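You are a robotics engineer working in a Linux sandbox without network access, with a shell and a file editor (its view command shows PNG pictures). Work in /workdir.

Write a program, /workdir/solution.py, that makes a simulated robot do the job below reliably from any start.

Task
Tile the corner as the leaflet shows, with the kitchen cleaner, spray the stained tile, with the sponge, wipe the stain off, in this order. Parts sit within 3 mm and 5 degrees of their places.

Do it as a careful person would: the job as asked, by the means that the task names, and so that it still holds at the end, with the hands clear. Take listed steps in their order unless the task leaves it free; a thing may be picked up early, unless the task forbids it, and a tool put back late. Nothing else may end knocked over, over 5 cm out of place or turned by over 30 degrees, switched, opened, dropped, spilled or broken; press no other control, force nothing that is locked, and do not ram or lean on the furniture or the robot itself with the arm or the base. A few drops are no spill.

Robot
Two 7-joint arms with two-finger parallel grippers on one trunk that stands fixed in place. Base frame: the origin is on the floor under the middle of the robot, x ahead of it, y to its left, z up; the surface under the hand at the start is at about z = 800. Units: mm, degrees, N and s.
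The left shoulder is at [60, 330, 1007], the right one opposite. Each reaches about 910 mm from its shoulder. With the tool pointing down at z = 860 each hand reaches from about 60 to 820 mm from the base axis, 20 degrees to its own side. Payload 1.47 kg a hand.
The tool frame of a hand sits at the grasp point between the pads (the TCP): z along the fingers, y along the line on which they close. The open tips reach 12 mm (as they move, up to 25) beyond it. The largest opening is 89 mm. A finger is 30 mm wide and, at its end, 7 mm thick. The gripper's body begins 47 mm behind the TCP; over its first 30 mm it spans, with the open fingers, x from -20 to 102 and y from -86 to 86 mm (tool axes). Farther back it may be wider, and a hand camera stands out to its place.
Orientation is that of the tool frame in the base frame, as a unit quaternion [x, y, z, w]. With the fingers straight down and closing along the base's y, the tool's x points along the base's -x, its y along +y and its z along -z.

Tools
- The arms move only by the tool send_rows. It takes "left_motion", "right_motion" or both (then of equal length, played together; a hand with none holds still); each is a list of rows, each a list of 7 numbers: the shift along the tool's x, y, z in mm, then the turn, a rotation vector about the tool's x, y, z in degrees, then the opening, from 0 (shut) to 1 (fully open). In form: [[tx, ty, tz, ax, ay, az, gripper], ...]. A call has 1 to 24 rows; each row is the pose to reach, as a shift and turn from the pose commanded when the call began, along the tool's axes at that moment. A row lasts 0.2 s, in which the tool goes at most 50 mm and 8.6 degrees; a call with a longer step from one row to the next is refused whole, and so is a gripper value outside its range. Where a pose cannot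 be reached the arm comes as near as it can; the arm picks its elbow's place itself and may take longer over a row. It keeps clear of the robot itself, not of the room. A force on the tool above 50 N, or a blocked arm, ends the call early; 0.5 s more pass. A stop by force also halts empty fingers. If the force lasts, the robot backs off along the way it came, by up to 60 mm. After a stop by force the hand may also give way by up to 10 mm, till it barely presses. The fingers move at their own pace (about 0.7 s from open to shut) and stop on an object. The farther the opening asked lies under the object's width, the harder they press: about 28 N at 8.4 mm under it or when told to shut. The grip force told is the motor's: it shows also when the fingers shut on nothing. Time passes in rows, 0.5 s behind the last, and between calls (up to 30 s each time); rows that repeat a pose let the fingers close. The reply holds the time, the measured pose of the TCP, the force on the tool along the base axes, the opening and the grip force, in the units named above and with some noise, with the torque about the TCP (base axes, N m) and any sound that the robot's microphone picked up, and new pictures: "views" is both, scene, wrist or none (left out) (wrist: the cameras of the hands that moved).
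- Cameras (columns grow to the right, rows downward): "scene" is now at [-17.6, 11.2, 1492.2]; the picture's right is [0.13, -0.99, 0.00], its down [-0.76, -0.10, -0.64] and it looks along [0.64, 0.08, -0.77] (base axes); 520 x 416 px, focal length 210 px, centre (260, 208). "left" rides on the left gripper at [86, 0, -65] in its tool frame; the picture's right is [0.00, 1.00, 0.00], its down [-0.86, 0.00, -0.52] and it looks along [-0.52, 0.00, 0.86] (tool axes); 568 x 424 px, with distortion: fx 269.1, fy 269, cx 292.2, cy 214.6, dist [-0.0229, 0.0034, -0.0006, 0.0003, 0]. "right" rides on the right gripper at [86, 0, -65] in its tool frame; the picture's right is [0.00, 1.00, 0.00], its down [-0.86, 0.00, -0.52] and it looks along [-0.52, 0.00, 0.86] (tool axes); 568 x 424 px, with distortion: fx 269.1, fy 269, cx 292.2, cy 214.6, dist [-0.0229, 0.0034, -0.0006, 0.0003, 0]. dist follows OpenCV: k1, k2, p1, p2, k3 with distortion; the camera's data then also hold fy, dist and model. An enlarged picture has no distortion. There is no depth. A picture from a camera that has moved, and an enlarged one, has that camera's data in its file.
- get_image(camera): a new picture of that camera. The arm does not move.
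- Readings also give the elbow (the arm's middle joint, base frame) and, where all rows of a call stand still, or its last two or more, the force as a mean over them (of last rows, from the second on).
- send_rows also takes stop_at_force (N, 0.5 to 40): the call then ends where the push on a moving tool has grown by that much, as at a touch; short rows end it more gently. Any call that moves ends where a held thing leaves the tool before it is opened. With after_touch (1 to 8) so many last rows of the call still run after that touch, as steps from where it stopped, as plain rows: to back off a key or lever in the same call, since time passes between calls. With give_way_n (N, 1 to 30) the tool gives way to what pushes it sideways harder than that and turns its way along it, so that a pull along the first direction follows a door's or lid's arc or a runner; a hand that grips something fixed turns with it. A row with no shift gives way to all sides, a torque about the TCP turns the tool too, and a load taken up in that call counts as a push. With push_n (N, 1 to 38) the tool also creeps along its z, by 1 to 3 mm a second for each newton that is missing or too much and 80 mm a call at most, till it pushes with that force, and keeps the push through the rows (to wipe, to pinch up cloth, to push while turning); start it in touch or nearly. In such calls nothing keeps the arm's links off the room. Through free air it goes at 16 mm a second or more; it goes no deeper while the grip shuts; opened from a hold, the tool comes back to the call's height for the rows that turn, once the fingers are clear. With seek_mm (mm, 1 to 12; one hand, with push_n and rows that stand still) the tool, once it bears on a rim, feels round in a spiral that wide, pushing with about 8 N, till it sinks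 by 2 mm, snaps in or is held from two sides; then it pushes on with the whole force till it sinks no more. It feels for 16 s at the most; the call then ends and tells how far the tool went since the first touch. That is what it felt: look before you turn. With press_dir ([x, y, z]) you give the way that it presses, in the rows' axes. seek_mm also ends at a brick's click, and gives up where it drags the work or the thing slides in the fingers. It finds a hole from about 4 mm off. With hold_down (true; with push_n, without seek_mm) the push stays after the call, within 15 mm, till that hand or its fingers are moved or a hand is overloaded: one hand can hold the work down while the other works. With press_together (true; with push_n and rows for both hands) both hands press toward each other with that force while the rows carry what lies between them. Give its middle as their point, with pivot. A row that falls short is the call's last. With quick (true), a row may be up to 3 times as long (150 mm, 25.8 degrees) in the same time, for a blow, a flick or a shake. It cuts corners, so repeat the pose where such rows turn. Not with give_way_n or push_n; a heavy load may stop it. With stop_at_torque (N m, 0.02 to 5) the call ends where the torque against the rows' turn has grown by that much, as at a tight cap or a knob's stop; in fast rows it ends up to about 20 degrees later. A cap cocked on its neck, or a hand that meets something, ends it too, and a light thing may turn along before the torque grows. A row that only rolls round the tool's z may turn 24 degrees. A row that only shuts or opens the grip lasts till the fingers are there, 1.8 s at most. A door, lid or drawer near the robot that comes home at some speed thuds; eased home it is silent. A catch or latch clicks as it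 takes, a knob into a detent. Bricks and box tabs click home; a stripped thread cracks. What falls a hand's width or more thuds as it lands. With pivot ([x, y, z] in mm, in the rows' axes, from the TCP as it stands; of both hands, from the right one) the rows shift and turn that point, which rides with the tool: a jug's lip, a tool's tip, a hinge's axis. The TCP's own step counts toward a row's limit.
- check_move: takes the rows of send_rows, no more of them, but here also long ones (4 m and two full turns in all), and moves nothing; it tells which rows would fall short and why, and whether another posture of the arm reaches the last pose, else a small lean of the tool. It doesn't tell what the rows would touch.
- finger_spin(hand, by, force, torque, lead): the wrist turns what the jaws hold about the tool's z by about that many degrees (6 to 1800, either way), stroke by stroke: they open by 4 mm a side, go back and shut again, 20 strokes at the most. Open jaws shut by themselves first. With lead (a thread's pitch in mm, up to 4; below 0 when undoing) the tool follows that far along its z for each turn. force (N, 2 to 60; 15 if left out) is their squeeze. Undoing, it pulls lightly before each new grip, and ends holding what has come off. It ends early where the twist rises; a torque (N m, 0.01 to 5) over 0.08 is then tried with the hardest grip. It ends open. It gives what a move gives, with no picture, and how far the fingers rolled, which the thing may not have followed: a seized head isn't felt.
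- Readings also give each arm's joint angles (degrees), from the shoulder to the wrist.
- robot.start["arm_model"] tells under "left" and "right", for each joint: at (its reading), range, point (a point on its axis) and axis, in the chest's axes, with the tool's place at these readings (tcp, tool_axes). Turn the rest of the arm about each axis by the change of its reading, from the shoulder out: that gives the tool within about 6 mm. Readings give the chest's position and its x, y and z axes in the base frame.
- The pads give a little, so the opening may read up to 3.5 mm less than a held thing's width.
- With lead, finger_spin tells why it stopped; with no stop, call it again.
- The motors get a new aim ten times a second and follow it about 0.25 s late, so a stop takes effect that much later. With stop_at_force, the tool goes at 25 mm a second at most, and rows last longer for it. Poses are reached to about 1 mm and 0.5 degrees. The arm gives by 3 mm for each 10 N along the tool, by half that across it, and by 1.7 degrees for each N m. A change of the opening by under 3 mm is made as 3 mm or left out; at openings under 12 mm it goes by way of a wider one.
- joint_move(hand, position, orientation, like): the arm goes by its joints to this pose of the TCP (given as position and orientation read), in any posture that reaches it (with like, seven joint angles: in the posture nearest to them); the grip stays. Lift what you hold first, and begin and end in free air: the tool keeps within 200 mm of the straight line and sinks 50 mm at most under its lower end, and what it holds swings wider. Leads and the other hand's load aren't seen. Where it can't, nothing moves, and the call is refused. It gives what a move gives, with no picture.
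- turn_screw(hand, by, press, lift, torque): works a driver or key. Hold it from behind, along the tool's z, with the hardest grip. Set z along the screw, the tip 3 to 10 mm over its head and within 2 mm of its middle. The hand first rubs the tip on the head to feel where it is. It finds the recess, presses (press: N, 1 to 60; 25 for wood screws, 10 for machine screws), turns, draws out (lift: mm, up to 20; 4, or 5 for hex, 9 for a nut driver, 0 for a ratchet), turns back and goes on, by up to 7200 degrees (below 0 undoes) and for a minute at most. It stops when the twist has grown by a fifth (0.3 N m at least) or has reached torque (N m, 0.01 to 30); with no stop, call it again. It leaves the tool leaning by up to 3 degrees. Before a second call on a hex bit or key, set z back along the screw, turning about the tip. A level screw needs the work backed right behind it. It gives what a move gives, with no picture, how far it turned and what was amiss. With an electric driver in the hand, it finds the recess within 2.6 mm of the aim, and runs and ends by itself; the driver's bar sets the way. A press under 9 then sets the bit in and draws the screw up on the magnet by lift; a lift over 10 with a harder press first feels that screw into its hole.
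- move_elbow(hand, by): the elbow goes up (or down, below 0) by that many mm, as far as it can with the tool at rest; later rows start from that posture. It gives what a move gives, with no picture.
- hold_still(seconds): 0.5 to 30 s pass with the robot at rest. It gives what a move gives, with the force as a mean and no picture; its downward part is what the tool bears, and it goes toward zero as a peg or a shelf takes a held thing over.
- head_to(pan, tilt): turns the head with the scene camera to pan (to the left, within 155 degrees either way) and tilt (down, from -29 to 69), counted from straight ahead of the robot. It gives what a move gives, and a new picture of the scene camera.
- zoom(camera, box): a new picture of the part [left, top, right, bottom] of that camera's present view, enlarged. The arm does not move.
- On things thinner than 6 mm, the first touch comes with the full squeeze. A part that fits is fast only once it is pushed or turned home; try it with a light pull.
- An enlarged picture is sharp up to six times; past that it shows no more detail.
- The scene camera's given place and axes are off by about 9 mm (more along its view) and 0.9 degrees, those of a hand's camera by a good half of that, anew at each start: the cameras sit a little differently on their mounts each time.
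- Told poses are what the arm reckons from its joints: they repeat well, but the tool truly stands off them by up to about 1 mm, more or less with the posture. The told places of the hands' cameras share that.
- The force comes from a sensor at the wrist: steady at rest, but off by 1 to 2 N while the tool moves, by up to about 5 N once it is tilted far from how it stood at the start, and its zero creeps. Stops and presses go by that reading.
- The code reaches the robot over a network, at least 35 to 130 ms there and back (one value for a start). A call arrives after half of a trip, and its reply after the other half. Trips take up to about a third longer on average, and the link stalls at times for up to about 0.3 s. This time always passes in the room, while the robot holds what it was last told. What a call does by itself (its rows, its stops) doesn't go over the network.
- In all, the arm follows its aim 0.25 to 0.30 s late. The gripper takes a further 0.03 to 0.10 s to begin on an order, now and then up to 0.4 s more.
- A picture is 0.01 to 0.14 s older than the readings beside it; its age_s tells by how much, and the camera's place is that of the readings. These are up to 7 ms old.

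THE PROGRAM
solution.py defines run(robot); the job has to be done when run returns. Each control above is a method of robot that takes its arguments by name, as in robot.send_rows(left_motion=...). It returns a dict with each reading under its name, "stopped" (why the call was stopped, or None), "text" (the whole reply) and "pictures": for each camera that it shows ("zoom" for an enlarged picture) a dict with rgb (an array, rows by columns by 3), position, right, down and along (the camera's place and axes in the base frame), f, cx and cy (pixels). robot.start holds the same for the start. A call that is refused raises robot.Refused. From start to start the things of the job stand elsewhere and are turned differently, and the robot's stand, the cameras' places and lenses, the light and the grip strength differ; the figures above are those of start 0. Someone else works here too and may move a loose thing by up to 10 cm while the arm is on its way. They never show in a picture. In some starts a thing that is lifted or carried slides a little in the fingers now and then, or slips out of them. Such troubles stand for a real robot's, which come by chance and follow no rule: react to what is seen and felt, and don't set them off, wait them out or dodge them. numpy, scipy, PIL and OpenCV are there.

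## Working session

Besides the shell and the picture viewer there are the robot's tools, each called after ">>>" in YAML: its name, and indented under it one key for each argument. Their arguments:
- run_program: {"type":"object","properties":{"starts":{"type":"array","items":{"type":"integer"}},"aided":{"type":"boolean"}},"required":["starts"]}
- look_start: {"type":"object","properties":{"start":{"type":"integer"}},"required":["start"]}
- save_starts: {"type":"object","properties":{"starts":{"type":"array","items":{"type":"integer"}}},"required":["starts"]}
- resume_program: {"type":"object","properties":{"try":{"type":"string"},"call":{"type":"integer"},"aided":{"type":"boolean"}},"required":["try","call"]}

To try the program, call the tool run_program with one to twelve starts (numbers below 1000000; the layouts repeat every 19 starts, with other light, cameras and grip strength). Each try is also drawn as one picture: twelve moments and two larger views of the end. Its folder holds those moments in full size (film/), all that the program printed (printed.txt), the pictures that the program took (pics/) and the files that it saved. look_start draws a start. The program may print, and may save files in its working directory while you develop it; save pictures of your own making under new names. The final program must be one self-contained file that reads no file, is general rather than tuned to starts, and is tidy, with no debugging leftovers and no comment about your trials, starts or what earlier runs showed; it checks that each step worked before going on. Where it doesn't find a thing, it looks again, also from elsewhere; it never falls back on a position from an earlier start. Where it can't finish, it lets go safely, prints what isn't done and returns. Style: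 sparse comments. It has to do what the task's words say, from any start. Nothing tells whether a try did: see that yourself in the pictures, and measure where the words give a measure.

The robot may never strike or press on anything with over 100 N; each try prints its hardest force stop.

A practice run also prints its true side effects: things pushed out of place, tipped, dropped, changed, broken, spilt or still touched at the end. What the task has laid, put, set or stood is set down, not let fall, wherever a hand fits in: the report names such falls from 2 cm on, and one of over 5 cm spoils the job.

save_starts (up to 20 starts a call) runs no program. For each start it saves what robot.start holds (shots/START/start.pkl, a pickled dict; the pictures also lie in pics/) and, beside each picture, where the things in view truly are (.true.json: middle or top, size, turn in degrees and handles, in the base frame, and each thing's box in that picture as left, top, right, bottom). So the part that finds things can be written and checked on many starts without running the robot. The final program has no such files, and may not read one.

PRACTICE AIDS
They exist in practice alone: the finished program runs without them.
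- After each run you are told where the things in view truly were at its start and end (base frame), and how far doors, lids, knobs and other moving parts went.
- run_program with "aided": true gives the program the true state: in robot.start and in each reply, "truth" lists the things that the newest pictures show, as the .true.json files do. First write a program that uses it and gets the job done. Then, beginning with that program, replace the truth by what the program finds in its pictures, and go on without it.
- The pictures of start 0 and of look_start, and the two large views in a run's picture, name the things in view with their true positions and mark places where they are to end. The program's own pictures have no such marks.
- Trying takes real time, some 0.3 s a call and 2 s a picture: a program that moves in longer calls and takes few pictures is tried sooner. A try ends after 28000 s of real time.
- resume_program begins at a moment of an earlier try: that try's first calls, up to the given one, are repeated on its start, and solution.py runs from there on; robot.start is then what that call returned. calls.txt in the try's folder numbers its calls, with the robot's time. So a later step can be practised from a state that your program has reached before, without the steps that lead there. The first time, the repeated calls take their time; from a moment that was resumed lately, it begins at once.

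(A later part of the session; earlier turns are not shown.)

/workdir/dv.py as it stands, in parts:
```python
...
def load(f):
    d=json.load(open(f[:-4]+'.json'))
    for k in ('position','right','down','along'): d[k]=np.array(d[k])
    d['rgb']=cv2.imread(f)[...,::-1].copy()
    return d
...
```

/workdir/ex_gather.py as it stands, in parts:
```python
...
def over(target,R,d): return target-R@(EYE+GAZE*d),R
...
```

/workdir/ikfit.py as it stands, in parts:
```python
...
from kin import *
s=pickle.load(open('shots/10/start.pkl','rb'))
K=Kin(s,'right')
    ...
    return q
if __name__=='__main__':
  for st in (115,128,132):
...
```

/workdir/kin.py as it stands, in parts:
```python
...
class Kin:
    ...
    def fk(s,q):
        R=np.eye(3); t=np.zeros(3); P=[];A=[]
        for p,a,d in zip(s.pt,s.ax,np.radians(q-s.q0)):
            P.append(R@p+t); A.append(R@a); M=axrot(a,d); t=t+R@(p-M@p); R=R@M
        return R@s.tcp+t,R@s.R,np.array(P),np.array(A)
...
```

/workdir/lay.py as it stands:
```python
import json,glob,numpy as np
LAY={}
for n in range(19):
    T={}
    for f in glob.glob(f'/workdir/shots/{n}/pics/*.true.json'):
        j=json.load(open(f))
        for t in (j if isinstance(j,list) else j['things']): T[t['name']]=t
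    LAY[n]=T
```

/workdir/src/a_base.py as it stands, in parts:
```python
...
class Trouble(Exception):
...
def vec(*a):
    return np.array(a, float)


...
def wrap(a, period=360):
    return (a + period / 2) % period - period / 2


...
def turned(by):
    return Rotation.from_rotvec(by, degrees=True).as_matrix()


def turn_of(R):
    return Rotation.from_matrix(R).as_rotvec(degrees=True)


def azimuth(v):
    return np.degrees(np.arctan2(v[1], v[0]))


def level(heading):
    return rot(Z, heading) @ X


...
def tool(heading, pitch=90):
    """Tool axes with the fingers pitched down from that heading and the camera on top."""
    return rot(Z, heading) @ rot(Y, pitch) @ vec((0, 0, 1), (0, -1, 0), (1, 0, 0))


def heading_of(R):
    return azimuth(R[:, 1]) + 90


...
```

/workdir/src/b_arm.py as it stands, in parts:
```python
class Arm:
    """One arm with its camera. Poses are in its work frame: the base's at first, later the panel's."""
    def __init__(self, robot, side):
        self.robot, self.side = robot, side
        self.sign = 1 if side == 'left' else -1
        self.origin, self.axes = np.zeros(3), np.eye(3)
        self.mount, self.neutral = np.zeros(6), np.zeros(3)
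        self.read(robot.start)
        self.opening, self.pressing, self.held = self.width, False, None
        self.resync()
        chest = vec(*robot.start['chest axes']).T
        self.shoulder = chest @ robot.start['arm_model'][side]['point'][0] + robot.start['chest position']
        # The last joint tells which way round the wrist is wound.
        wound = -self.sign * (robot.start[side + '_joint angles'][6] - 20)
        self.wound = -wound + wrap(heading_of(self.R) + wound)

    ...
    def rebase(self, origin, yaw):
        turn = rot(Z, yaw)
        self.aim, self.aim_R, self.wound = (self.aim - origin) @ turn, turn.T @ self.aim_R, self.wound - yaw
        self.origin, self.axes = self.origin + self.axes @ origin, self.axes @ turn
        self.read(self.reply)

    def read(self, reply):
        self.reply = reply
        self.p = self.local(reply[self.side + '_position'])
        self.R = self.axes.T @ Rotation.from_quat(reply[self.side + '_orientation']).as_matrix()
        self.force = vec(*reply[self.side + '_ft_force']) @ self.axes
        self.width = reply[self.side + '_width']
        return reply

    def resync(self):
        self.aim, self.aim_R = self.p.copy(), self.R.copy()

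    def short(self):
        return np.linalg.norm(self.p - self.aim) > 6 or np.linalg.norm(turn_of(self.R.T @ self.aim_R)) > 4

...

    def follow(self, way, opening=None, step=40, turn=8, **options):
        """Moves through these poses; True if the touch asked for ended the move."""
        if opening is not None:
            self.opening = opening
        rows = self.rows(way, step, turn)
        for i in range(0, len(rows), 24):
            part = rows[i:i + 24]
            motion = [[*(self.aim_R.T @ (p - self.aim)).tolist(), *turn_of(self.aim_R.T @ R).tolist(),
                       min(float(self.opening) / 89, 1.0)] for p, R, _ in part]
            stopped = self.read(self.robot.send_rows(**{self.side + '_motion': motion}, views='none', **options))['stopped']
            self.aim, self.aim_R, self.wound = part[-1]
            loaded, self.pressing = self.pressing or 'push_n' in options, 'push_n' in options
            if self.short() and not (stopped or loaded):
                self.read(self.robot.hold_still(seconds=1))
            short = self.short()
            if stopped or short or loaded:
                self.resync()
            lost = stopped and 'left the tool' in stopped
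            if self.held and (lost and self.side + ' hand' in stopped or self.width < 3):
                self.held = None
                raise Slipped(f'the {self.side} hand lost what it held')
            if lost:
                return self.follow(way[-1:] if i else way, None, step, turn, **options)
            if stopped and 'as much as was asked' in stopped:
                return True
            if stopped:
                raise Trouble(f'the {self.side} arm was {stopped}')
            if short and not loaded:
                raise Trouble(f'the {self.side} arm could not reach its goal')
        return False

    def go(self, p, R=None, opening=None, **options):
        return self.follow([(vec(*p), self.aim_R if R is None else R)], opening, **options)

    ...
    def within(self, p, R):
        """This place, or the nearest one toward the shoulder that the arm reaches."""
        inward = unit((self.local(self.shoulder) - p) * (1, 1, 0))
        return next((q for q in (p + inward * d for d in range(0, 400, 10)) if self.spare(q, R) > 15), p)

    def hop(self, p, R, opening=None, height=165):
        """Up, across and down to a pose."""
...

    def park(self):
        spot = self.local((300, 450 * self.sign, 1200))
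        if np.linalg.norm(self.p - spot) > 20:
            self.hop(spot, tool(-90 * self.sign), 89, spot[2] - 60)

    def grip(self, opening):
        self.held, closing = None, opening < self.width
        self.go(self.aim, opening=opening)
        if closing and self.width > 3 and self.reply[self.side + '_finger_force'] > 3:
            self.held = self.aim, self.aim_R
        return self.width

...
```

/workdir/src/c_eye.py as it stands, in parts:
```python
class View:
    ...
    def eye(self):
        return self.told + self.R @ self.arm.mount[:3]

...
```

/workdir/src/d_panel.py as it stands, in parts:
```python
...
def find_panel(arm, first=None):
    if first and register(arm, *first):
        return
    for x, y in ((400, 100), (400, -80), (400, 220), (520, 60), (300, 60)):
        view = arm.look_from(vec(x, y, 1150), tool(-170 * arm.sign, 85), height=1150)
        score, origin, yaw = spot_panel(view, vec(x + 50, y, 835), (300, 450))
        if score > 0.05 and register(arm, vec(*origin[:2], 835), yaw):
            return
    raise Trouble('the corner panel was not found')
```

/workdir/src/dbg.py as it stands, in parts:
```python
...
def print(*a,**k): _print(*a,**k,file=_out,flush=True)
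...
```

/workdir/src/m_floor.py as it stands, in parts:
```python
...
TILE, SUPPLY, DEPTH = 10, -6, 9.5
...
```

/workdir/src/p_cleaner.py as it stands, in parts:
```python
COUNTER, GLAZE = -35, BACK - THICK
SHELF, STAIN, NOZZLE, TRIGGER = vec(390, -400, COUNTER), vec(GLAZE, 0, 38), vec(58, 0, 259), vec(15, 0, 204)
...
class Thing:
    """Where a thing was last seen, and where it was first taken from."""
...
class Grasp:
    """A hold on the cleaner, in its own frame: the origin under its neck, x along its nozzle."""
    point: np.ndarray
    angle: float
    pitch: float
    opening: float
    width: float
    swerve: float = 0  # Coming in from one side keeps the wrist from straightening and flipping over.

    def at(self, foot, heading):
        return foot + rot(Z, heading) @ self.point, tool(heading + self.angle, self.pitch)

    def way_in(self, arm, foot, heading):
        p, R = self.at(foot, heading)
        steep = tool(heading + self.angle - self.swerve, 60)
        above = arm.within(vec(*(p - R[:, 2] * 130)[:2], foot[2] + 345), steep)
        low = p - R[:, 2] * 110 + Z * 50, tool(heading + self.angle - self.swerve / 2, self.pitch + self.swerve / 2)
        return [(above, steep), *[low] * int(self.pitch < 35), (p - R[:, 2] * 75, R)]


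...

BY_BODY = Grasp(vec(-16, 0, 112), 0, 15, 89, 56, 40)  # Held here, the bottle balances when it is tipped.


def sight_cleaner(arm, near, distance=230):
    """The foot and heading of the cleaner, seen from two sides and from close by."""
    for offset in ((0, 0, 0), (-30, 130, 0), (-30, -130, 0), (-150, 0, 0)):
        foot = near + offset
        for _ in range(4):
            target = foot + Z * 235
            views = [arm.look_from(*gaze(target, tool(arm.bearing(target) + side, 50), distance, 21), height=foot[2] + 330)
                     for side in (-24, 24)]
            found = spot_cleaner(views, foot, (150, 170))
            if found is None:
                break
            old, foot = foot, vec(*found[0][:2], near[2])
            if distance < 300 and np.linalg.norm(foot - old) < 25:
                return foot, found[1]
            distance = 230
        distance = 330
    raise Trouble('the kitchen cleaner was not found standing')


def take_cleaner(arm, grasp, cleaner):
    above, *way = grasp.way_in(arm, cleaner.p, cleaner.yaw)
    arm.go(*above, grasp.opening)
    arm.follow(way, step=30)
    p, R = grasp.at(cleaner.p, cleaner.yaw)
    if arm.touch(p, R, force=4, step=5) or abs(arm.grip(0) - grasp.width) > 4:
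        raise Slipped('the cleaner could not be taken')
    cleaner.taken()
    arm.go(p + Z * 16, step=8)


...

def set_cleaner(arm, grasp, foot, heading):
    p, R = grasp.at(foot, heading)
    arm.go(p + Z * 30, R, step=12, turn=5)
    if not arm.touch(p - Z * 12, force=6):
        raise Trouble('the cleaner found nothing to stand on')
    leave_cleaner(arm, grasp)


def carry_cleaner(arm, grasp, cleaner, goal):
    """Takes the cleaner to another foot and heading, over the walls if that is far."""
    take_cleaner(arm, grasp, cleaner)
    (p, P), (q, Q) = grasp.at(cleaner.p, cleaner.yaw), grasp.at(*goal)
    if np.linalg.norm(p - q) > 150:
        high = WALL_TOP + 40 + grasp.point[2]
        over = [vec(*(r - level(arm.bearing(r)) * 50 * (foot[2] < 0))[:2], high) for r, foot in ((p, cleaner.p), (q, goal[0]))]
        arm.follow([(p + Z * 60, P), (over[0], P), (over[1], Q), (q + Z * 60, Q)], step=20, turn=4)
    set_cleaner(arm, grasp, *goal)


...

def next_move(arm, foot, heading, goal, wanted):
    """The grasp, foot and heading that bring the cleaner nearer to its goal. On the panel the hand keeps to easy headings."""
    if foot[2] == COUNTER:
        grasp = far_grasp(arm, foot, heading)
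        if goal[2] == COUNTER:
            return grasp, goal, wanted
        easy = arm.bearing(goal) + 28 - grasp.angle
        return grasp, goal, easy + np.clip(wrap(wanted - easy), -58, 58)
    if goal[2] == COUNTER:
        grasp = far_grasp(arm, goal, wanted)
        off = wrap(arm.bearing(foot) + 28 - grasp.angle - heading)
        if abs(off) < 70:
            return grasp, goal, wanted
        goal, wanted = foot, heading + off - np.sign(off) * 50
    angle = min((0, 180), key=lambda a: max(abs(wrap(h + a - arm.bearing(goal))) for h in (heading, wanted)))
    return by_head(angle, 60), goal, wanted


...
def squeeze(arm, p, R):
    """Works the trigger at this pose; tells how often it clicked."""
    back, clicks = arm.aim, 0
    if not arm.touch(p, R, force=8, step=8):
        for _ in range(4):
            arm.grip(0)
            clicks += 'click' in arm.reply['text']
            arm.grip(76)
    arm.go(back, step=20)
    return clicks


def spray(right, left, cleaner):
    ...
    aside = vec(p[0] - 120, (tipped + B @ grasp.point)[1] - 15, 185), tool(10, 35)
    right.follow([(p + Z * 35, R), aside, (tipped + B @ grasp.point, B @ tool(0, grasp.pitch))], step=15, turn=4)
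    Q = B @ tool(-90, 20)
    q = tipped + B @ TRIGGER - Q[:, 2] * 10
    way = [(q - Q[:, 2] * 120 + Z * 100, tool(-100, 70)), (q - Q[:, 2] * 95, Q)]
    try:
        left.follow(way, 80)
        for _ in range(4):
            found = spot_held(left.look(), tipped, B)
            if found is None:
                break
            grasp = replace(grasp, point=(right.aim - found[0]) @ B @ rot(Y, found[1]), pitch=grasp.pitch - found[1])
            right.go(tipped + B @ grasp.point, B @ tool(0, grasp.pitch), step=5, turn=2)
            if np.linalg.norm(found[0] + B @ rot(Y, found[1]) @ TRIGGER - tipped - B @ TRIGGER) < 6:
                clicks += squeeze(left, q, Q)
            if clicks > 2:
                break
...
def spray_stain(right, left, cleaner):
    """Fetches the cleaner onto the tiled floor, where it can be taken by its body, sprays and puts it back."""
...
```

```bash
cd /workdir; cp -r src src_bak_060; python3 - <<'E'
import re
s=open('src/b_arm.py').read()
s=s.replace('''    def follow(self, way, opening=None, step=40, turn=8, **options):''','''    def follow(self, way, opening=None, step=40, turn=8, loose=False, **options):''')
s=s.replace('''            if self.short() and not (stopped or loaded):
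''','''            if self.short() and not (stopped or loaded or loose):
''')
s=s.replace('''            if short and not loaded:''','''            if short and not (loaded or loose):''')
s=s.replace('''        self.go(self.aim, opening=opening)
''','''        self.go(self.aim, opening=opening, loose=True)
''')
s=s.replace('''    def park(self):''','''    def swing(self, p, R):
        """Goes through free air by the joints, which also sets the arm back into its usual posture."""
        bearing, heading = self.bearing(p - R[:, 2] * 250), wrap(heading_of(R) + 50 * self.sign) - 50 * self.sign
        like = [-self.sign * (bearing + azimuth(self.axes[:, 0])), -20, 0, 110, 0, 70, self.sign * (heading - bearing)]
        try:
            self.read(self.robot.joint_move(hand=self.side, position=(self.origin + self.axes @ p).tolist(), like=vec(*like).tolist(),
                                            orientation=Rotation.from_matrix(self.axes @ R).as_quat().tolist()))
            self.resync()
            self.wound = heading
        except self.robot.Refused:
            self.go(p, R)

    def park(self):''')
open('src/b_arm.py','w').write(s)
s=open('src/p_cleaner.py').read()
s=s.replace('''    swerve: float = 0  # Coming in from one side keeps the wrist from straightening and flipping over.
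''','')
s=s.replace('''        steep = tool(heading + self.angle - self.swerve, 60)
        above = arm.within(vec(*(p - R[:, 2] * 130)[:2], foot[2] + 345), steep)
        low = p - R[:, 2] * 110 + Z * 50, tool(heading + self.angle - self.swerve / 2, self.pitch + self.swerve / 2)
        return [(above, steep), *[low] * int(self.pitch < 35), (p - R[:, 2] * 75, R)]
''','''        steep = R if self.pitch < 20 else tool(heading + self.angle, 60)
        above = arm.within(vec(*(p - R[:, 2] * 130)[:2], foot[2] + 345), steep)
        return [(above, steep), *[(p - R[:, 2] * 110 + Z * 50, R)] * int(self.pitch < 35), (p - R[:, 2] * 75, R)]
''')
s=s.replace('89, 56, 40)','89, 56)')
s=s.replace('''    arm.go(*above, grasp.opening)
    arm.follow(way, step=30)''','''    arm.swing(*above)
    arm.follow(way, grasp.opening, step=30)''')
s=s.replace('''        raise Trouble('the cleaner found nothing to stand on')
''','''        raise Trouble('the cleaner found nothing to stand on')
    arm.grip(grasp.opening)
    # The bottle may have slid down till its head rests on the fingers.
    arm.touch(p, force=6)
''')
s=s.replace('''            arm.grip(76)
''','''            arm.grip(76)
            arm.resync()
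''')
open('src/p_cleaner.py','w').write(s)
E
cat > fk.py <<'E'
"""Kinematic stand-in for the robot: joint tracks of the cleaner steps."""
import pickle,sys,os
from kin import Kin,Rot
from lay import LAY
exec(''.join(open('src/'+f).read() for f in sorted(os.listdir('src')) if f[1]=='_'))
np.set_printoptions(precision=0,suppress=True,linewidth=190)
S=pickle.load(open('shots/10/start.pkl','rb'))
class Fake:
    class Refused(Exception): pass
    def __init__(s,q):
        s.K={k:Kin(S,k) for k in ('left','right')}; s.q={k:np.array(v,float) for k,v in q.items()}; s.w={'left':89,'right':89}; s.tag=''; s.rec=[]; s.cmd={}
        s.start={**S,**s.reply()}
        for k in s.q: s.cmd[k]=s.K[k].fk(s.q[k])[:2]
    def reply(s):
        r={'stopped':None,'text':'click','clock':0}
        for k in s.q:
            t,R,P,A=s.K[k].fk(s.q[k])
            r.update({k+'_position':t,k+'_orientation':Rot.from_matrix(R).as_quat(),k+'_ft_force':[0,0,0],k+'_width':s.w[k],k+'_finger_force':20,k+'_joint angles':s.q[k].copy()})
        return r
    def jac(s,k,q):
        t,Q,P,A=s.K[k].fk(q); return t,Q,np.hstack([np.cross(A,t-P),200*A]).T,P
    def solve(s,k,q,p,R,n=4,like=None):
        lim=s.K[k].lim
        for it in range(n):
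            a,Q,J,P=s.jac(k,q); e=np.r_[p-a,200*Rot.from_matrix(R@Q.T).as_rotvec()]
            Jp=J.T@np.linalg.inv(J@J.T+4*np.eye(6)); d=np.degrees(Jp@e)
            if like is not None: d+=(np.eye(7)-np.linalg.pinv(J)@J)@(like-q)*.3
            q=np.clip(q+d*min(1,15/max(abs(d).max(),1e-9)),lim[:,0],lim[:,1])
        return q,np.linalg.norm(e)
    def note(s,k,kind='r'):
        t,Q,J,P=s.jac(k,s.q[k]); s.rec.append((s.tag,k,s.q[k].copy(),t,P[3],np.linalg.svd(J)[1][-1],kind,Q,P[5]))
    def send_rows(s,views=None,**o):
        k='left' if 'left_motion' in o else 'right'; p0,R0=s.cmd[k]; last=np.zeros(6)
        for row in o[k+'_motion']:
            row=np.array(row); m=np.ceil(max(np.linalg.norm(row[:3]-last[:3])/20,np.linalg.norm(turn_of(turned(last[3:]).T@turned(row[3:6])))/4,1))
            for t in np.arange(1,m+1)/m:
                p=p0+R0@(last[:3]+(row[:3]-last[:3])*t); R=R0@turned(last[3:])@turned(turn_of(turned(last[3:]).T@turned(row[3:6]))*t)
                s.q[k],e=s.solve(k,s.q[k],p,R,3)
            last=row[:6]; s.note(k); s.w[k]=max(row[6]*89,s.stop)
        s.cmd[k]=p,R
        return s.reply()
    stop=0
    def hold_still(s,seconds): return s.reply()
    def joint_move(s,hand,position,orientation,like):
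        p,R=np.array(position),Rot.from_quat(orientation).as_matrix(); like=np.array(like)
        q,e=s.solve(hand,like,p,R,60,like)
        if e>2: print('refused'); raise s.Refused()
        q0=s.q[hand]
        for t in np.linspace(0,1,12): s.q[hand]=q0+(q-q0)*t; s.note(hand,'j')
        s.cmd[hand]=p,R
        return s.reply()
def trial(n,rng,q0=(32,0,12,110,-18,86,48),show=False):
    T=LAY[n]; px,py=T['corner panel']['centre'][:2]; o=vec(px-5.8,py+5.7,835)
    F=Fake({'right':q0,'left':[-2,-35,-14,108,-8,106,-106]}); r,l=Arm(F,'right'),Arm(F,'left'); r.rebase(o,0); l.rebase(o,0)
    r.go(vec(0,-150,165),tool(0,90))
    c=T['kitchen cleaner']; h=c['yaw']+180+rng.uniform(-8,8); true=[vec(*(np.array(c['centre'][:2])-o[:2]-level(h)[:2]*2+rng.uniform(-20,20,2)),COUNTER),wrap(h)]
    G=globals(); G['spot_cleaner']=lambda *a:(true[0].copy(),true[1]); G['spot_held']=lambda v,f,B:(f,0.); Arm.look=lambda s:None
    def wrapf(name,pre=None,post=None):
        f=ORIG.setdefault(name,G[name])
        def g(*a,**k):
            old=F.tag; F.tag=name+(f'({a[1].angle:.0f},{a[1].pitch:.0f})' if name in('take_cleaner','set_cleaner','carry_cleaner') else ''); pre and pre(*a)
            x=f(*a,**k); post and post(*a); F.tag=old; return x
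        G[name]=g
    def setdown(a,g,foot,heading): true[:]=foot.copy(),heading
    wrapf('take_cleaner',lambda a,g,c:setattr(F,'stop',g.width)); wrapf('set_cleaner',None,setdown)
    for nm in ('carry_cleaner','sight_cleaner','spray','squeeze'): wrapf(nm)
    def touch(s,goal,R=None,force=3.5,step=1,**o):
        s.go(goal,R,step=20); return F.tag.startswith('set_cl')
    Arm.touch=touch; F.rec.clear(); err=''
    try: spray_stain(r,l,Thing(SHELF))
    except Trouble as e: err=F.tag+' '+str(e)
    return F,err,o
ORIG={}
def summary(F,o):
    from itertools import groupby
    out=[]
    for (tag,k),g in groupby(F.rec,lambda x:x[:2]):
        g=list(g); Q=np.array([x[2] for x in g]); lim=F.K[k].lim
        out.append((tag,k,Q,min((Q-lim[:,0]).min(),(lim[:,1]-Q).min()),min(x[4][2] for x in g),min(x[5] for x in g),min([x[3][2]-o[2] for x in g if x[6]=='j'] or [0])))
    return out
if __name__=='__main__':
    rng=np.random.default_rng(int(os.environ.get('SEED',0)))
    for n in map(int,sys.argv[2:] or range(19)):
        F,err,o=trial(n,rng); s=summary(F,o)
        if sys.argv[1]=='v':
            for tag,k,Q,m,ez,sv,jz in s: print(n,k[0],tag.ljust(22),Q[-1],'q3',Q[:,2].min().round(),Q[:,2].max().round(),'lim',round(m),'elbz',round(ez),'sv',round(sv),'jz',round(jz))
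        R=[x for x in s if x[1]=='right']; L=[x for x in s if x[1]=='left']
        f=lambda A,key:(lambda x:f'{key(x):.0f}@{x[0][:3]}{x[0][x[0].find("("):] if "(" in x[0] else ""}')(min(A,key=key)) if A else ''
        print(n,'lim',f(R,lambda x:x[3]),'elb',f(R,lambda x:x[4]),'sv',f(R,lambda x:x[5]),'q3',f(R,lambda x:-abs(x[2][:,2]).max()),'jz',f([x for x in R if x[6]],lambda x:x[6]),'L lim',f(L,lambda x:x[3]),'carries',sum(x[0][:3]=='set' for x in R),err)
E
time python3 fk.py s; python3 fk.py v 14
```

```text
0 lim 26@set(0,15) elb 1199@sig sv 30@tak(-95,42) q3 -75@sig jz 295@tak(-95,42) L lim 11@squ carries 5 
1 lim 15@tak(0,15) elb 1154@sig sv 39@set(0,60) q3 -39@sig jz 295@tak(180,40) L lim 31@squ carries 5 
2 lim 14@tak(0,15) elb 1129@set(0,15) sv 34@set(75,42) q3 -100@set(0,15) jz 295@tak(75,42) L lim 42@squ carries 3 
3 lim 14@tak(0,15) elb 1129@set(0,15) sv 27@car(70,28) q3 -100@set(0,15) jz 294@tak(70,28) L lim 42@squ carries 3 
4 lim 18@tak(0,15) elb 1166@sig sv 38@tak(0,60) q3 -40@sig jz 290@tak(180,40) L lim 17@squ carries 5 
5 lim 21@set(0,60) elb 1166@set(0,60) sv 6@set(0,60) q3 -44@sig jz 291@tak(180,40) L lim 11@squ carries 4 set_cleaner(0,60) the right arm could not reach its goal
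6 lim 15@tak(0,15) elb 1156@sig sv 32@tak(13,28) q3 -41@set(13,28) jz 293@tak(13,28) L lim 23@squ carries 3 
7 lim 15@tak(0,15) elb 1156@sig sv 40@set(-95,42) q3 -50@set(0,60) jz 294@tak(-95,42) L lim 23@squ carries 5 
8 lim 19@set(0,15) elb 1196@sig sv 49@car(-95,42) q3 -81@sig jz 295@tak(-95,42) L lim 41@squ carries 5 
9 lim 20@set(0,15) elb 1203@sig sv 21@car(65,28) q3 -43@sig jz 293@tak(65,28) L lim 26@squ carries 3 
10 lim 15@tak(0,15) elb 1156@sig sv 22@tak(2,28) q3 -52@set(2,28) jz 292@tak(2,28) L lim 31@squ carries 3 
11 lim 15@tak(0,15) elb 1156@sig sv 39@set(0,60) q3 -39@sig jz 291@tak(180,40) L lim 31@squ carries 5 
12 lim 15@tak(0,15) elb 1156@sig sv 15@sig q3 -98@sig jz 295@tak(-95,42) L lim 31@squ carries 5 
13 lim 15@tak(0,15) elb 1156@sig sv 20@sig q3 -79@sig jz 295@tak(-95,42) L lim 40@squ carries 5 
14 lim 18@tak(0,15) elb 1163@sig sv 38@tak(0,60) q3 -40@sig jz 295@tak(180,40) L lim 17@squ carries 5 
15 lim 15@tak(0,15) elb 1140@sig sv 39@set(0,60) q3 -39@sig jz 295@tak(180,40) L lim 23@squ carries 5 
16 lim 16@tak(0,15) elb 1117@set(0,15) sv 27@car(61,28) q3 -99@set(0,15) jz 293@tak(61,28) L lim 36@squ carries 3 
17 lim 19@set(0,15) elb 1197@sig sv 47@tak(81,42) q3 -42@sig jz 293@tak(81,42) L lim 50@squ carries 3 
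18 lim 19@set(0,15) elb 1197@sig sv 39@tak(-95,42) q3 -61@sig jz 295@tak(-95,42) L lim 50@squ carries 5 
14 r sight_cleaner          [  6.   6. -20.  98.  34.  47. -52.] q3 -32.0 10.0 lim 69 elbz 1294 sv 63 jz 0
14 r take_cleaner(180,40)   [ -7.  24.   5.  91.  20.  16. -26.] q3 -20.0 6.0 lim 78 elbz 1251 sv 44 jz 295
14 r carry_cleaner(180,40)  [   9.   13.   21.   82.   44.   99. -103.] q3 1.0 21.0 lim 70 elbz 1255 sv 53 jz 0
14 r set_cleaner(180,40)    [  11.   21.   17.   57.   24.  110. -100.] q3 17.0 21.0 lim 60 elbz 1262 sv 48 jz 0
14 r sight_cleaner          [ 13. -40.   8. 130.  40.  68. -61.] q3 8.0 40.0 lim 46 elbz 1162 sv 62 jz 0
14 r take_cleaner(0,60)     [ 73.  13. -12.  81. -26.  96. 106.] q3 -12.0 8.0 lim 51 elbz 1246 sv 38 jz 340
14 r set_cleaner(0,60)      [ 76. -25. -11. 113. -25.  69.  45.] q3 -18.0 -10.0 lim 59 elbz 1286 sv 76 jz 0
14 r sight_cleaner          [ 96. -61. -39. 131. -29.  62.  -7.] q3 -39.0 -2.0 lim 45 elbz 1185 sv 99 jz 0
14 r take_cleaner(0,15)     [  64.  -11.   -3.  149. -126.   45.  146.] q3 -39.0 5.0 lim 18 elbz 1185 sv 74 jz 340
14 r spray                  [ 81. -12.   4. 131. -28.  59.  92.] q3 -3.0 9.0 lim 31 elbz 1302 sv 71 jz 0
14 l spray                  [ -4. -30. -19. 156.  55. 100. -80.] q3 -19.0 0.0 lim 25 elbz 1258 sv 94 jz 0
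14 r spray                  [ 81. -12.   4. 131. -28.  59.  92.] q3 4.0 4.0 lim 50 elbz 1305 sv 102 jz 0
14 l squeeze                [ -4. -30. -19. 156.  55. 100. -80.] q3 -19.0 -6.0 lim 17 elbz 1277 sv 84 jz 0
14 l spray                  [  -2.  -35.  -14.  108.   -8.  106. -105.] q3 -17.0 -0.0 lim 29 elbz 1258 sv 101 jz 0
14 r spray                  [  62.  -13.   -2.  149. -124.   43.  143.] q3 -2.0 9.0 lim 32 elbz 1302 sv 71 jz 0
14 r set_cleaner(0,15)      [ 73. -51.   5. 150. -74.  50.  90.] q3 -2.0 6.0 lim 18 elbz 1233 sv 72 jz 0
14 r sight_cleaner          [102. -65. -40. 130. -36.  65.  -2.] q3 -40.0 2.0 lim 34 elbz 1166 sv 94 jz 0
14 r take_cleaner(0,60)     [ 56. -15.  -1. 118. -19.  52.  38.] q3 -40.0 3.0 lim 51 elbz 1166 sv 91 jz 340
14 r set_cleaner(0,60)      [ 66.  26.   9.  48. -33. 122. 114.] q3 1.0 10.0 lim 51 elbz 1245 sv 38 jz 0
14 r sight_cleaner          [ 93. -59. -38. 131. -27.  61.  -9.] q3 -38.0 13.0 lim 44 elbz 1192 sv 53 jz 0
14 r take_cleaner(180,40)   [  19.    6.    8.   97.   48.   89. -106.] q3 -38.0 8.0 lim 50 elbz 1192 sv 64 jz 340
14 r carry_cleaner(180,40)  [  1.  23.  -6.  86.  24.  23. -27.] q3 -9.0 8.0 lim 70 elbz 1258 sv 59 jz 0
14 r set_cleaner(180,40)    [  2.  12.  -9.  85.  10.  55. -16.] q3 -9.0 -1.0 lim 78 elbz 1249 sv 45 jz 0
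14 r sight_cleaner          [  2.   6. -16.  98.  33.  47. -52.] q3 -16.0 -10.0 lim 75 elbz 1288 sv 64 jz 0
14 lim 18@tak(0,15) elb 1162@sig sv 38@tak(0,60) q3 -40@sig jz 295@tak(180,40) L lim 17@squ carries 5 
real	0m14.712s
user	0m14.473s
sys	0m0.137s
```

```bash
cd /workdir; python3 fk.py v 2 5 12 | grep -v " l " | cut -c1-130
```

```text
2 r sight_cleaner          [-14.  19.   6.  81.  26.  48. -46.] q3 -11.0 6.0 lim 75 elbz 1268 sv 60 jz 0
2 r take_cleaner(74,28)    [ 12.  40. -19.  78. -54.   6.  70.] q3 -31.0 6.0 lim 70 elbz 1194 sv 28 jz 294
2 r carry_cleaner(74,28)   [ -35.    6.   58.  108.   62.   67. -102.] q3 -16.0 58.0 lim 72 elbz 1205 sv 27 jz 0
2 r set_cleaner(74,28)     [-36.   7.  56.  81.  23.  88. -79.] q3 52.0 58.0 lim 65 elbz 1287 sv 51 jz 0
2 r sight_cleaner          [-30. -37.  34. 121.  57.  76. -70.] q3 34.0 54.0 lim 44 elbz 1132 sv 54 jz 0
2 r take_cleaner(0,15)     [-58. -59.  95. 149.  -6. -45.  63.] q3 29.0 98.0 lim 14 elbz 1143 sv 58 jz 308
2 r spray                  [ -5. -28.  70. 129.   4.  51.  64.] q3 68.0 94.0 lim 30 elbz 1164 sv 68 jz 0
2 r spray                  [ -5. -28.  70. 129.   4.  51.  64.] q3 70.0 70.0 lim 52 elbz 1275 sv 68 jz 0
2 r spray                  [-56. -57.  91. 149.  -9. -43.  64.] q3 68.0 91.0 lim 30 elbz 1168 sv 70 jz 0
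2 r set_cleaner(0,15)      [ 13. -52.  29. 155. -23.  -0.  46.] q3 29.0 100.0 lim 14 elbz 1129 sv 57 jz 0
2 r sight_cleaner          [ 55. -32. -24. 125.  11.  51. -38.] q3 -24.0 26.0 lim 30 elbz 1233 sv 74 jz 0
2 r take_cleaner(74,28)    [  15.    6.    5.  111.   68.   68. -109.] q3 -24.0 5.0 lim 56 elbz 1280 sv 72 jz 340
2 r carry_cleaner(74,28)   [ 26.  40. -34.  80.  -8.   5.  33.] q3 -36.0 5.0 lim 67 elbz 1202 sv 28 jz 0
2 r set_cleaner(74,28)     [ 31.  28. -36.  67.   9.  61.  14.] q3 -59.0 -35.0 lim 70 elbz 1177 sv 51 jz 0
2 r sight_cleaner          [  8.  20. -22.  80.  38.  52. -52.] q3 -44.0 -22.0 lim 76 elbz 1254 sv 56 jz 0
2 lim 14@tak(0,15) elb 1129@set(0,15) sv 27@car(74,28) q3 -100@set(0,15) jz 294@tak(74,28) L lim 42@squ carries 3 
5 r sight_cleaner          [  7.   7. -14.  96.  33.  47. -52.] q3 -28.0 13.0 lim 76 elbz 1291 sv 64 jz 0
5 r take_cleaner(180,40)   [ 20.  30. -13.  79. -38.  35.  61.] q3 -14.0 -6.0 lim 71 elbz 1233 sv 56 jz 291
5 r carry_cleaner(180,40)  [  32.   21.   -1.   71.   49.  102. -103.] q3 -13.0 0.0 lim 54 elbz 1236 sv 43 jz 0
5 r set_cleaner(180,40)    [  30.   26.   -6.   48.   33.  114. -102.] q3 -6.0 -1.0 lim 51 elbz 1246 sv 38 jz 0
5 r sight_cleaner          [ 43. -33.  -7. 127.  25.  56. -49.] q3 -8.0 37.0 lim 48 elbz 1242 sv 55 jz 0
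5 r take_cleaner(0,60)     [ 74.  22. -11.  68. -25.  98. 103.] q3 -11.0 -7.0 lim 48 elbz 1229 sv 32 jz 340
5 r set_cleaner(0,60)      [ 73. -16.  -7. 106. -23.  67.  46.] q3 -12.0 -7.0 lim 67 elbz 1268 sv 64 jz 0
5 r sight_cleaner          [ 97. -50. -41. 127. -22.  55. -14.] q3 -41.0 -1.0 lim 48 elbz 1225 sv 95 jz 0
5 r take_cleaner(0,15)     [  66.   -2.   -1.  141. -122.   47.  144.] q3 -41.0 6.0 lim 27 elbz 1225 sv 77 jz 340
5 r spray                  [ 82. -13.   1. 132. -29.  54.  84.] q3 -1.0 8.0 lim 32 elbz 1303 sv 75 jz 0
5 r spray                  [ 82. -13.   1. 132. -29.  54.  84.] q3 1.0 1.0 lim 49 elbz 1304 sv 99 jz 0
5 r spray                  [  65.   -5.   -0.  141. -120.   45.  141.] q3 -0.0 8.0 lim 34 elbz 1303 sv 75 jz 0
5 r set_cleaner(0,15)      [ 75. -39.   5. 143. -78.  52.  96.] q3 -0.0 7.0 lim 26 elbz 1268 sv 75 jz 0
5 r sight_cleaner          [106. -57. -44. 126. -32.  59.  -6.] q3 -44.0 2.0 lim 41 elbz 1199 sv 92 jz 0
5 r take_cleaner(0,60)     [ 60.  -7.  -1. 110. -20.  53.  42.] q3 -44.0 2.0 lim 55 elbz 1199 sv 87 jz 340
5 r set_cleaner(0,60)      [ 72.  39.  -7.  33. -26. 120. 106.] q3 -7.0 3.0 lim 21 elbz 1166 sv 6 jz 0
5 lim 21@set(0,60) elb 1166@set(0,60) sv 6@set(0,60) q3 -44@sig jz 291@tak(180,40) L lim 11@squ carries 4 set_cleaner(0,60) the ri
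12 r sight_cleaner          [  8.   2. -27. 102.  33.  46. -52.] q3 -36.0 2.0 lim 58 elbz 1298 sv 62 jz 0
12 r take_cleaner(-95,42)   [-16.  23.   9.  96.  38.  19. -52.] q3 -27.0 10.0 lim 75 elbz 1252 sv 48 jz 295
12 r carry_cleaner(-95,42)  [ -6. -43.  53. 135.  16.  30.  23.] q3 2.0 53.0 lim 46 elbz 1244 sv 52 jz 0
12 r set_cleaner(-95,42)    [  3. -43.  39. 117.  15.  70.  22.] q3 39.0 61.0 lim 38 elbz 1215 sv 84 jz 0
12 r sight_cleaner          [ 38. -43.  -9. 133.  23.  60. -48.] q3 -9.0 37.0 lim 42 elbz 1204 sv 95 jz 0
12 r take_cleaner(0,60)     [ 30.  -4.   4. 103.  31.  77. -85.] q3 -9.0 4.0 lim 48 elbz 1258 sv 81 jz 340
12 r set_cleaner(0,60)      [ 15. -33.  30. 116.   6.  64.  20.] q3 5.0 36.0 lim 56 elbz 1277 sv 78 jz 0
12 r sight_cleaner          [ 48. -44. -15. 133.  15.  58. -42.] q3 -15.0 30.0 lim 42 elbz 1221 sv 95 jz 0
12 r take_cleaner(0,15)     [  64.  -13.   -4.  152. -128.   45.  147.] q3 -15.0 4.0 lim 15 elbz 1219 sv 71 jz 304
12 r spray                  [ 78. -11.   7. 128. -26.  67. 106.] q3 -4.0 9.0 lim 29 elbz 1299 sv 70 jz 0
12 r spray                  [ 78. -11.   7. 128. -26.  67. 106.] q3 7.0 7.0 lim 53 elbz 1305 sv 102 jz 0
12 r spray                  [  62.  -16.   -3.  151. -126.   42.  143.] q3 -3.0 9.0 lim 30 elbz 1299 sv 70 jz 0
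12 r set_cleaner(0,15)      [ 73. -55.   4. 152. -73.  49.  87.] q3 -3.0 6.0 lim 15 elbz 1219 sv 70 jz 0
12 r sight_cleaner          [100. -68. -39. 131. -36.  67.  -1.] q3 -39.0 2.0 lim 32 elbz 1156 sv 95 jz 0
12 r take_cleaner(0,60)     [ 55. -18.  -1. 121. -18.  51.  37.] q3 -39.0 3.0 lim 48 elbz 1156 sv 92 jz 340
12 r set_cleaner(0,60)      [ 70.   5. -50.  81.  34. 100. -96.] q3 -50.0 -3.0 lim 58 elbz 1296 sv 50 jz 0
12 r sight_cleaner          [ 64. -48. -25. 134.   1.  56. -31.] q3 -48.0 22.0 lim 42 elbz 1237 sv 54 jz 0
12 r take_cleaner(-95,42)   [ 43. -24.   8. 141. -42.  24.  59.] q3 -25.0 9.0 lim 36 elbz 1237 sv 53 jz 340
12 r carry_cleaner(-95,42)  [ 126.  -31. -127.   94.  -14.   21.  -15.] q3 -127.0 7.0 lim 41 elbz 1243 sv 24 jz 0
12 r set_cleaner(-95,42)    [ 112.  -19. -115.   87.  -10.   56.  -16.] q3 -132.0 -112.0 lim 43 elbz 1228 sv 52 jz 0
12 r sight_cleaner          [ 117.   -3. -135.  103.   29.   45.  -50.] q3 -135.0 -115.0 lim 40 elbz 1285 sv 43 jz 0
12 lim 15@tak(0,15) elb 1156@sig sv 24@car(-95,42) q3 -135@sig jz 295@tak(-95,42) L lim 31@squ carries 5 
```

```bash
cd /workdir; python3 - <<'E'
import pickle,numpy as np,glob
from kin import *
np.set_printoptions(precision=0,suppress=True,linewidth=170)
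S=pickle.load(open('shots/10/start.pkl','rb')); K={k:Kin(S,k) for k in ('left','right')}
for f in sorted(glob.glob('runs/05[6-9]*/q.pkl')):
    Q=pickle.load(open(f,'rb'))
    if len(Q)<200: continue
    o=f[5:-6].ljust(14)
    for k in K:
        q=np.array([x[2] for x in Q if x[1]==k and 'clean' not in x[3] and x[0]<730])
        if not len(q): continue
        E=np.array([K[k].fk(x)[2][3] for x in q])
        o+=f' {k[0]} lo{q.min(0)} hi{q.max(0)} ez {E[:,2].min():.0f}'.replace('  ',' ').replace('.','').replace('  ',' ')
    print(o)
E
```

```text
059_start115   l lo[ -25 -52 -33 92 -46 29 -167] hi[ 43 13 45 173 22 111 7] ez 1227 r lo[ -61 -68 -32 79 -35 30 -163] hi[ 52 27 38 181 31 107 153] ez 1158
059_start116   l lo[-145 -43 -54 81 -38 21 -176] hi[ 54 62 148 156 26 128 5] ez 1183 r lo[ 14 -47 -59 49 -38 10 -168] hi[ 84 47 5 160 34 115 35] ez 1173
059_start119   l lo[ -7 -61 -60 94 -39 16 -174] hi[ 69 -4 16 178 9 113 -8] ez 1193 r lo[ 4 -46 -40 51 -37 12 -153] hi[ 76 43 32 167 37 112 62] ez 1187
059_start126   l lo[ -23 -52 -35 94 -45 29 -167] hi[ 48 14 40 174 20 112 8] ez 1228 r lo[ 22 -72 -47 79 -38 30 -161] hi[ 87 26 16 179 23 113 46] ez 1143
059_start128   l lo[ -15 -58 -43 95 -37 19 -175] hi[ 47 2 28 176 17 110 -3] ez 1207 r lo[ 7 -53 -36 59 -36 29 -157] hi[ 70 34 32 173 31 111 44] ez 1221
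059_start129   l lo[ -16 -53 -41 95 -41 24 -171] hi[ 49 8 32 174 15 112 2] ez 1225 r lo[ 17 -63 -43 64 -34 29 -160] hi[ 81 37 21 177 28 114 37] ez 1184
059_start132   l lo[ -29 -41 -30 70 -53 25 -163] hi[ 43 31 43 162 30 110 18] ez 1233 r lo[ -60 -53 -32 80 -32 27 -176] hi[ 41 25 41 174 28 106 161] ez 1225
059_start133   l lo[ -10 -60 -52 95 -38 16 -176] hi[ 57 -4 17 178 9 111 -8] ez 1200 r lo[ 0 -44 -36 47 -38 12 -155] hi[ 71 46 41 167 38 113 55] ez 1171
```

```bash
cd /workdir; python3 - <<'E'
s=open('src/b_arm.py').read()
s=s.replace('''    def swing(self, p, R):
        """Goes through free air by the joints, which also sets the arm back into its usual posture."""''','''    def swing(self, p, R, roll=0):
        """Goes through free air by the joints, to arrive with the elbow on top and the forearm rolled about so far."""''')
s=s.replace('''-20, 0, 110, 0, 70, self.sign * (heading - bearing)]''','''-20, 0, 110, roll, 70, self.sign * (heading - bearing) - roll]''')
s=s.replace('''            self.hop(spot, tool(-90 * self.sign), 89, spot[2] - 60)
''','''            self.hop(spot, tool(-90 * self.sign), 89, spot[2] - 60)
            if abs(self.reply[self.side + '_joint angles'][2]) > 50:
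                self.swing(self.aim, self.aim_R)
''')
open('src/b_arm.py','w').write(s)
s=open('src/p_cleaner.py').read()
s=s.replace('''    width: float

''','''    width: float
    roll: float = 0

''')
s=s.replace('89, 56)','89, 56, -90)').replace('arm.swing(*above)','arm.swing(*above, grasp.roll)')
s=s.replace('''        easy = arm.bearing(goal) + 28 - grasp.angle
        return grasp, goal, easy + np.clip(wrap(wanted - easy), -58, 58)
''','''        off = wrap(arm.bearing(goal) + 28 - grasp.angle - wanted)
        return (grasp, goal, wanted) if abs(off) < 58 else (grasp, nearer(goal), wanted + off - np.sign(off) * 58)
''')
s=s.replace('''        goal, wanted = foot, heading + off - np.sign(off) * 50
''','''        goal, wanted = nearer(foot), heading + off - np.sign(off) * 56
''')
s=s.replace('''def next_move(''','''def nearer(foot):
    """A place on the panel where the hand reaches round the cleaner more easily."""
    return vec(foot[0], max(foot[1] - 60, -100), TILE)


def next_move(''')
open('src/p_cleaner.py','w').write(s)
E
for i in 1 2 3; do (SEED=$i python3 fk.py s > v/fk$i.txt &) ; done; sleep 25; cat v/fk[123].txt | sort -n -s -k1,1
```

```text
0 lim 26@set(0,15) elb 1161@sig sv 34@tak(-95,42) q3 -57@sig jz 284@tak(0,15) L lim 11@squ carries 5 
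0 lim 26@set(0,15) elb 1161@sig sv 30@sig q3 -72@sig jz 284@tak(0,15) L lim 11@squ carries 5 
0 lim 26@set(0,15) elb 1161@sig sv 32@set(-95,42) q3 -71@sig jz 284@tak(0,15) L lim 11@squ carries 5 
1 lim 15@tak(0,15) elb 1106@sig sv 44@tak(180,40) q3 -38@sig jz 295@tak(180,40) L lim 31@squ carries 5 
1 lim 15@tak(0,15) elb 1109@sig sv 42@set(180,40) q3 -38@sig jz 295@tak(180,40) L lim 31@squ carries 5 
1 lim 15@tak(0,15) elb 1109@sig sv 38@tak(180,40) q3 -38@sig jz 295@tak(180,40) L lim 31@squ carries 5 
2 lim 14@set(0,15) elb 1123@sig sv 28@car(72,28) q3 -62@car(72,28) jz 294@tak(72,28) L lim 42@squ carries 3 
2 lim 14@set(0,15) elb 1196@sig sv 50@set(81,42) q3 -48@sig jz 295@tak(81,42) L lim 42@squ carries 3 
2 lim 14@set(0,15) elb 1191@set(78,42) sv 48@set(78,42) q3 -48@sig jz 295@tak(78,42) L lim 42@squ carries 3 
3 lim 14@set(0,15) elb 1184@set(86,42) sv 44@set(86,42) q3 -48@sig jz 295@tak(86,42) L lim 42@squ carries 3 
3 lim 14@set(0,15) elb 1192@set(75,42) sv 49@set(75,42) q3 -48@sig jz 295@tak(75,42) L lim 42@squ carries 3 
3 lim 14@set(0,15) elb 1196@sig sv 52@set(85,42) q3 -48@sig jz 295@tak(85,42) L lim 42@squ carries 3 
4 lim 18@tak(0,15) elb 1121@sig sv 28@car(180,40) q3 -40@sig jz 289@tak(180,40) L lim 17@squ carries 5 
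4 lim 18@tak(0,15) elb 1121@sig sv 35@set(180,40) q3 -40@sig jz 291@tak(180,40) L lim 17@squ carries 5 
4 lim 18@tak(0,15) elb 1121@sig sv 35@set(180,40) q3 -40@sig jz 290@tak(180,40) L lim 17@squ carries 5 
5 lim 26@set(0,15) elb 1161@sig sv 35@set(180,40) q3 -45@sig jz 292@tak(180,40) L lim 11@squ carries 5 
5 lim 26@set(0,15) elb 1161@sig sv 36@set(180,40) q3 -45@sig jz 292@tak(180,40) L lim 11@squ carries 5 
5 lim 26@set(0,15) elb 1161@sig sv 36@set(180,40) q3 -45@sig jz 293@tak(180,40) L lim 11@squ carries 5 
6 lim 15@tak(0,15) elb 1109@sig sv 32@car(17,28) q3 -38@sig jz 294@tak(17,28) L lim 23@squ carries 3 
6 lim 15@tak(0,15) elb 1109@sig sv 33@car(13,28) q3 -42@set(13,28) jz 294@tak(13,28) L lim 23@squ carries 3 
6 lim 15@tak(0,15) elb 1109@sig sv 27@set(7,28) q3 -48@set(7,28) jz 294@tak(7,28) L lim 23@squ carries 3 
7 lim 15@tak(0,15) elb 1109@sig sv 37@set(-95,42) q3 -59@set(0,60) jz 278@tak(0,15) L lim 23@squ carries 5 
7 lim 15@tak(0,15) elb 1109@sig sv 37@tak(-95,42) q3 -59@set(0,60) jz 278@tak(0,15) L lim 23@squ carries 5 
7 lim 15@tak(0,15) elb 1109@sig sv 31@tak(-95,42) q3 -83@sig jz 278@tak(0,15) L lim 23@squ carries 5 
8 lim 18@tak(0,15) elb 1153@sig sv 37@car(-95,42) q3 -88@sig jz 295@tak(-95,42) L lim 41@squ carries 5 
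8 lim 18@tak(0,15) elb 1153@sig sv 48@car(-95,42) q3 -75@sig jz 295@tak(-95,42) L lim 41@squ carries 5 
8 lim 18@tak(0,15) elb 1153@sig sv 36@car(-95,42) q3 -89@sig jz 295@tak(-95,42) L lim 41@squ carries 5 
9 lim 21@set(0,15) elb 1163@sig sv 43@set(77,42) q3 -45@sig jz 292@tak(0,15) L lim 26@squ carries 3 
9 lim 21@set(0,15) elb 1163@sig sv 23@car(68,28) q3 -45@sig jz 293@tak(68,28) L lim 26@squ carries 3 
9 lim 21@set(0,15) elb 1163@sig sv 23@car(69,28) q3 -45@sig jz 293@tak(69,28) L lim 26@squ carries 3 
10 lim 15@tak(0,15) elb 1109@sig sv 20@set(7,28) q3 -49@set(7,28) jz 292@tak(7,28) L lim 31@squ carries 3 
10 lim 15@tak(0,15) elb 1109@sig sv 26@set(12,28) q3 -42@set(12,28) jz 293@tak(12,28) L lim 31@squ carries 3 
10 lim 15@tak(0,15) elb 1109@sig sv 21@set(9,28) q3 -47@set(9,28) jz 292@tak(9,28) L lim 31@squ carries 3 
11 lim 15@tak(0,15) elb 1109@sig sv 44@set(180,40) q3 -38@sig jz 291@tak(180,40) L lim 31@squ carries 5 
11 lim 15@tak(0,15) elb 1109@sig sv 46@set(180,40) q3 -38@sig jz 291@tak(180,40) L lim 31@squ carries 5 
11 lim 15@tak(0,15) elb 1109@sig sv 54@set(180,40) q3 -38@sig jz 290@tak(180,40) L lim 31@squ carries 5 
12 lim 15@tak(0,15) elb 1109@sig sv 19@car(-95,42) q3 -121@sig jz 278@tak(0,15) L lim 31@squ carries 5 
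12 lim 15@tak(0,15) elb 1109@sig sv 29@car(-95,42) q3 -137@sig jz 278@tak(0,15) L lim 31@squ carries 5 
12 lim 15@tak(0,15) elb 1109@sig sv 22@car(-95,42) q3 -136@set(-95,42) jz 278@tak(0,15) L lim 31@squ carries 5 
13 lim 15@tak(0,15) elb 1109@sig sv 30@tak(-95,42) q3 -79@sig jz 278@tak(0,15) L lim 40@squ carries 5 
13 lim 15@tak(0,15) elb 1109@sig sv 28@car(-95,42) q3 -124@sig jz 278@tak(0,15) L lim 40@squ carries 5 
13 lim 15@tak(0,15) elb 1109@sig sv 30@sig q3 -79@sig jz 278@tak(0,15) L lim 40@squ carries 5 
14 lim 18@tak(0,15) elb 1121@sig sv 41@tak(180,40) q3 -40@sig jz 295@tak(180,40) L lim 17@squ carries 5 
14 lim 18@tak(0,15) elb 1121@sig sv 46@tak(180,40) q3 -40@sig jz 295@tak(180,40) L lim 17@squ carries 5 
14 lim 18@tak(0,15) elb 1121@sig sv 48@tak(180,40) q3 -40@sig jz 295@tak(180,40) L lim 17@squ carries 5 
15 lim 15@tak(0,15) elb 1103@sig sv 50@set(180,40) q3 -38@sig jz 295@tak(180,40) L lim 23@squ carries 5 
15 lim 15@tak(0,15) elb 1103@sig sv 50@set(180,40) q3 -38@sig jz 295@tak(180,40) L lim 23@squ carries 5 
15 lim 15@tak(0,15) elb 1087@sig sv 59@tak(180,40) q3 -38@sig jz 295@tak(180,40) L lim 23@squ carries 5 
16 lim 15@set(0,15) elb 1144@sig sv 27@car(60,28) q3 -59@set(60,28) jz 293@tak(60,28) L lim 36@squ carries 3 
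16 lim 15@set(0,15) elb 1186@sig sv 23@car(61,28) q3 -62@set(61,28) jz 294@tak(61,28) L lim 36@squ carries 3 
16 lim 15@set(0,15) elb 1189@set(48,28) sv 23@car(48,28) q3 -61@set(48,28) jz 293@tak(48,28) L lim 36@squ carries 3 
17 lim 18@tak(0,15) elb 1153@sig sv 22@car(74,28) q3 -44@set(74,28) jz 293@tak(74,28) L lim 50@squ carries 3 
17 lim 18@tak(0,15) elb 1153@sig sv 47@tak(79,42) q3 -43@sig jz 292@tak(0,15) L lim 50@squ carries 3 
17 lim 18@tak(0,15) elb 1153@sig sv 46@tak(83,42) q3 -43@sig jz 292@tak(0,15) L lim 50@squ carries 3 
18 lim 18@tak(0,15) elb 1153@sig sv 36@tak(-95,42) q3 -58@sig jz 295@tak(-95,42) L lim 50@squ carries 5 
18 lim 18@tak(0,15) elb 1153@sig sv 46@tak(-95,42) q3 -65@sig jz 295@tak(-95,42) L lim 50@squ carries 5 
18 lim 18@tak(0,15) elb 1153@sig sv 32@sig q3 -88@sig jz 295@tak(-95,42) L lim 50@squ carries 5 
```

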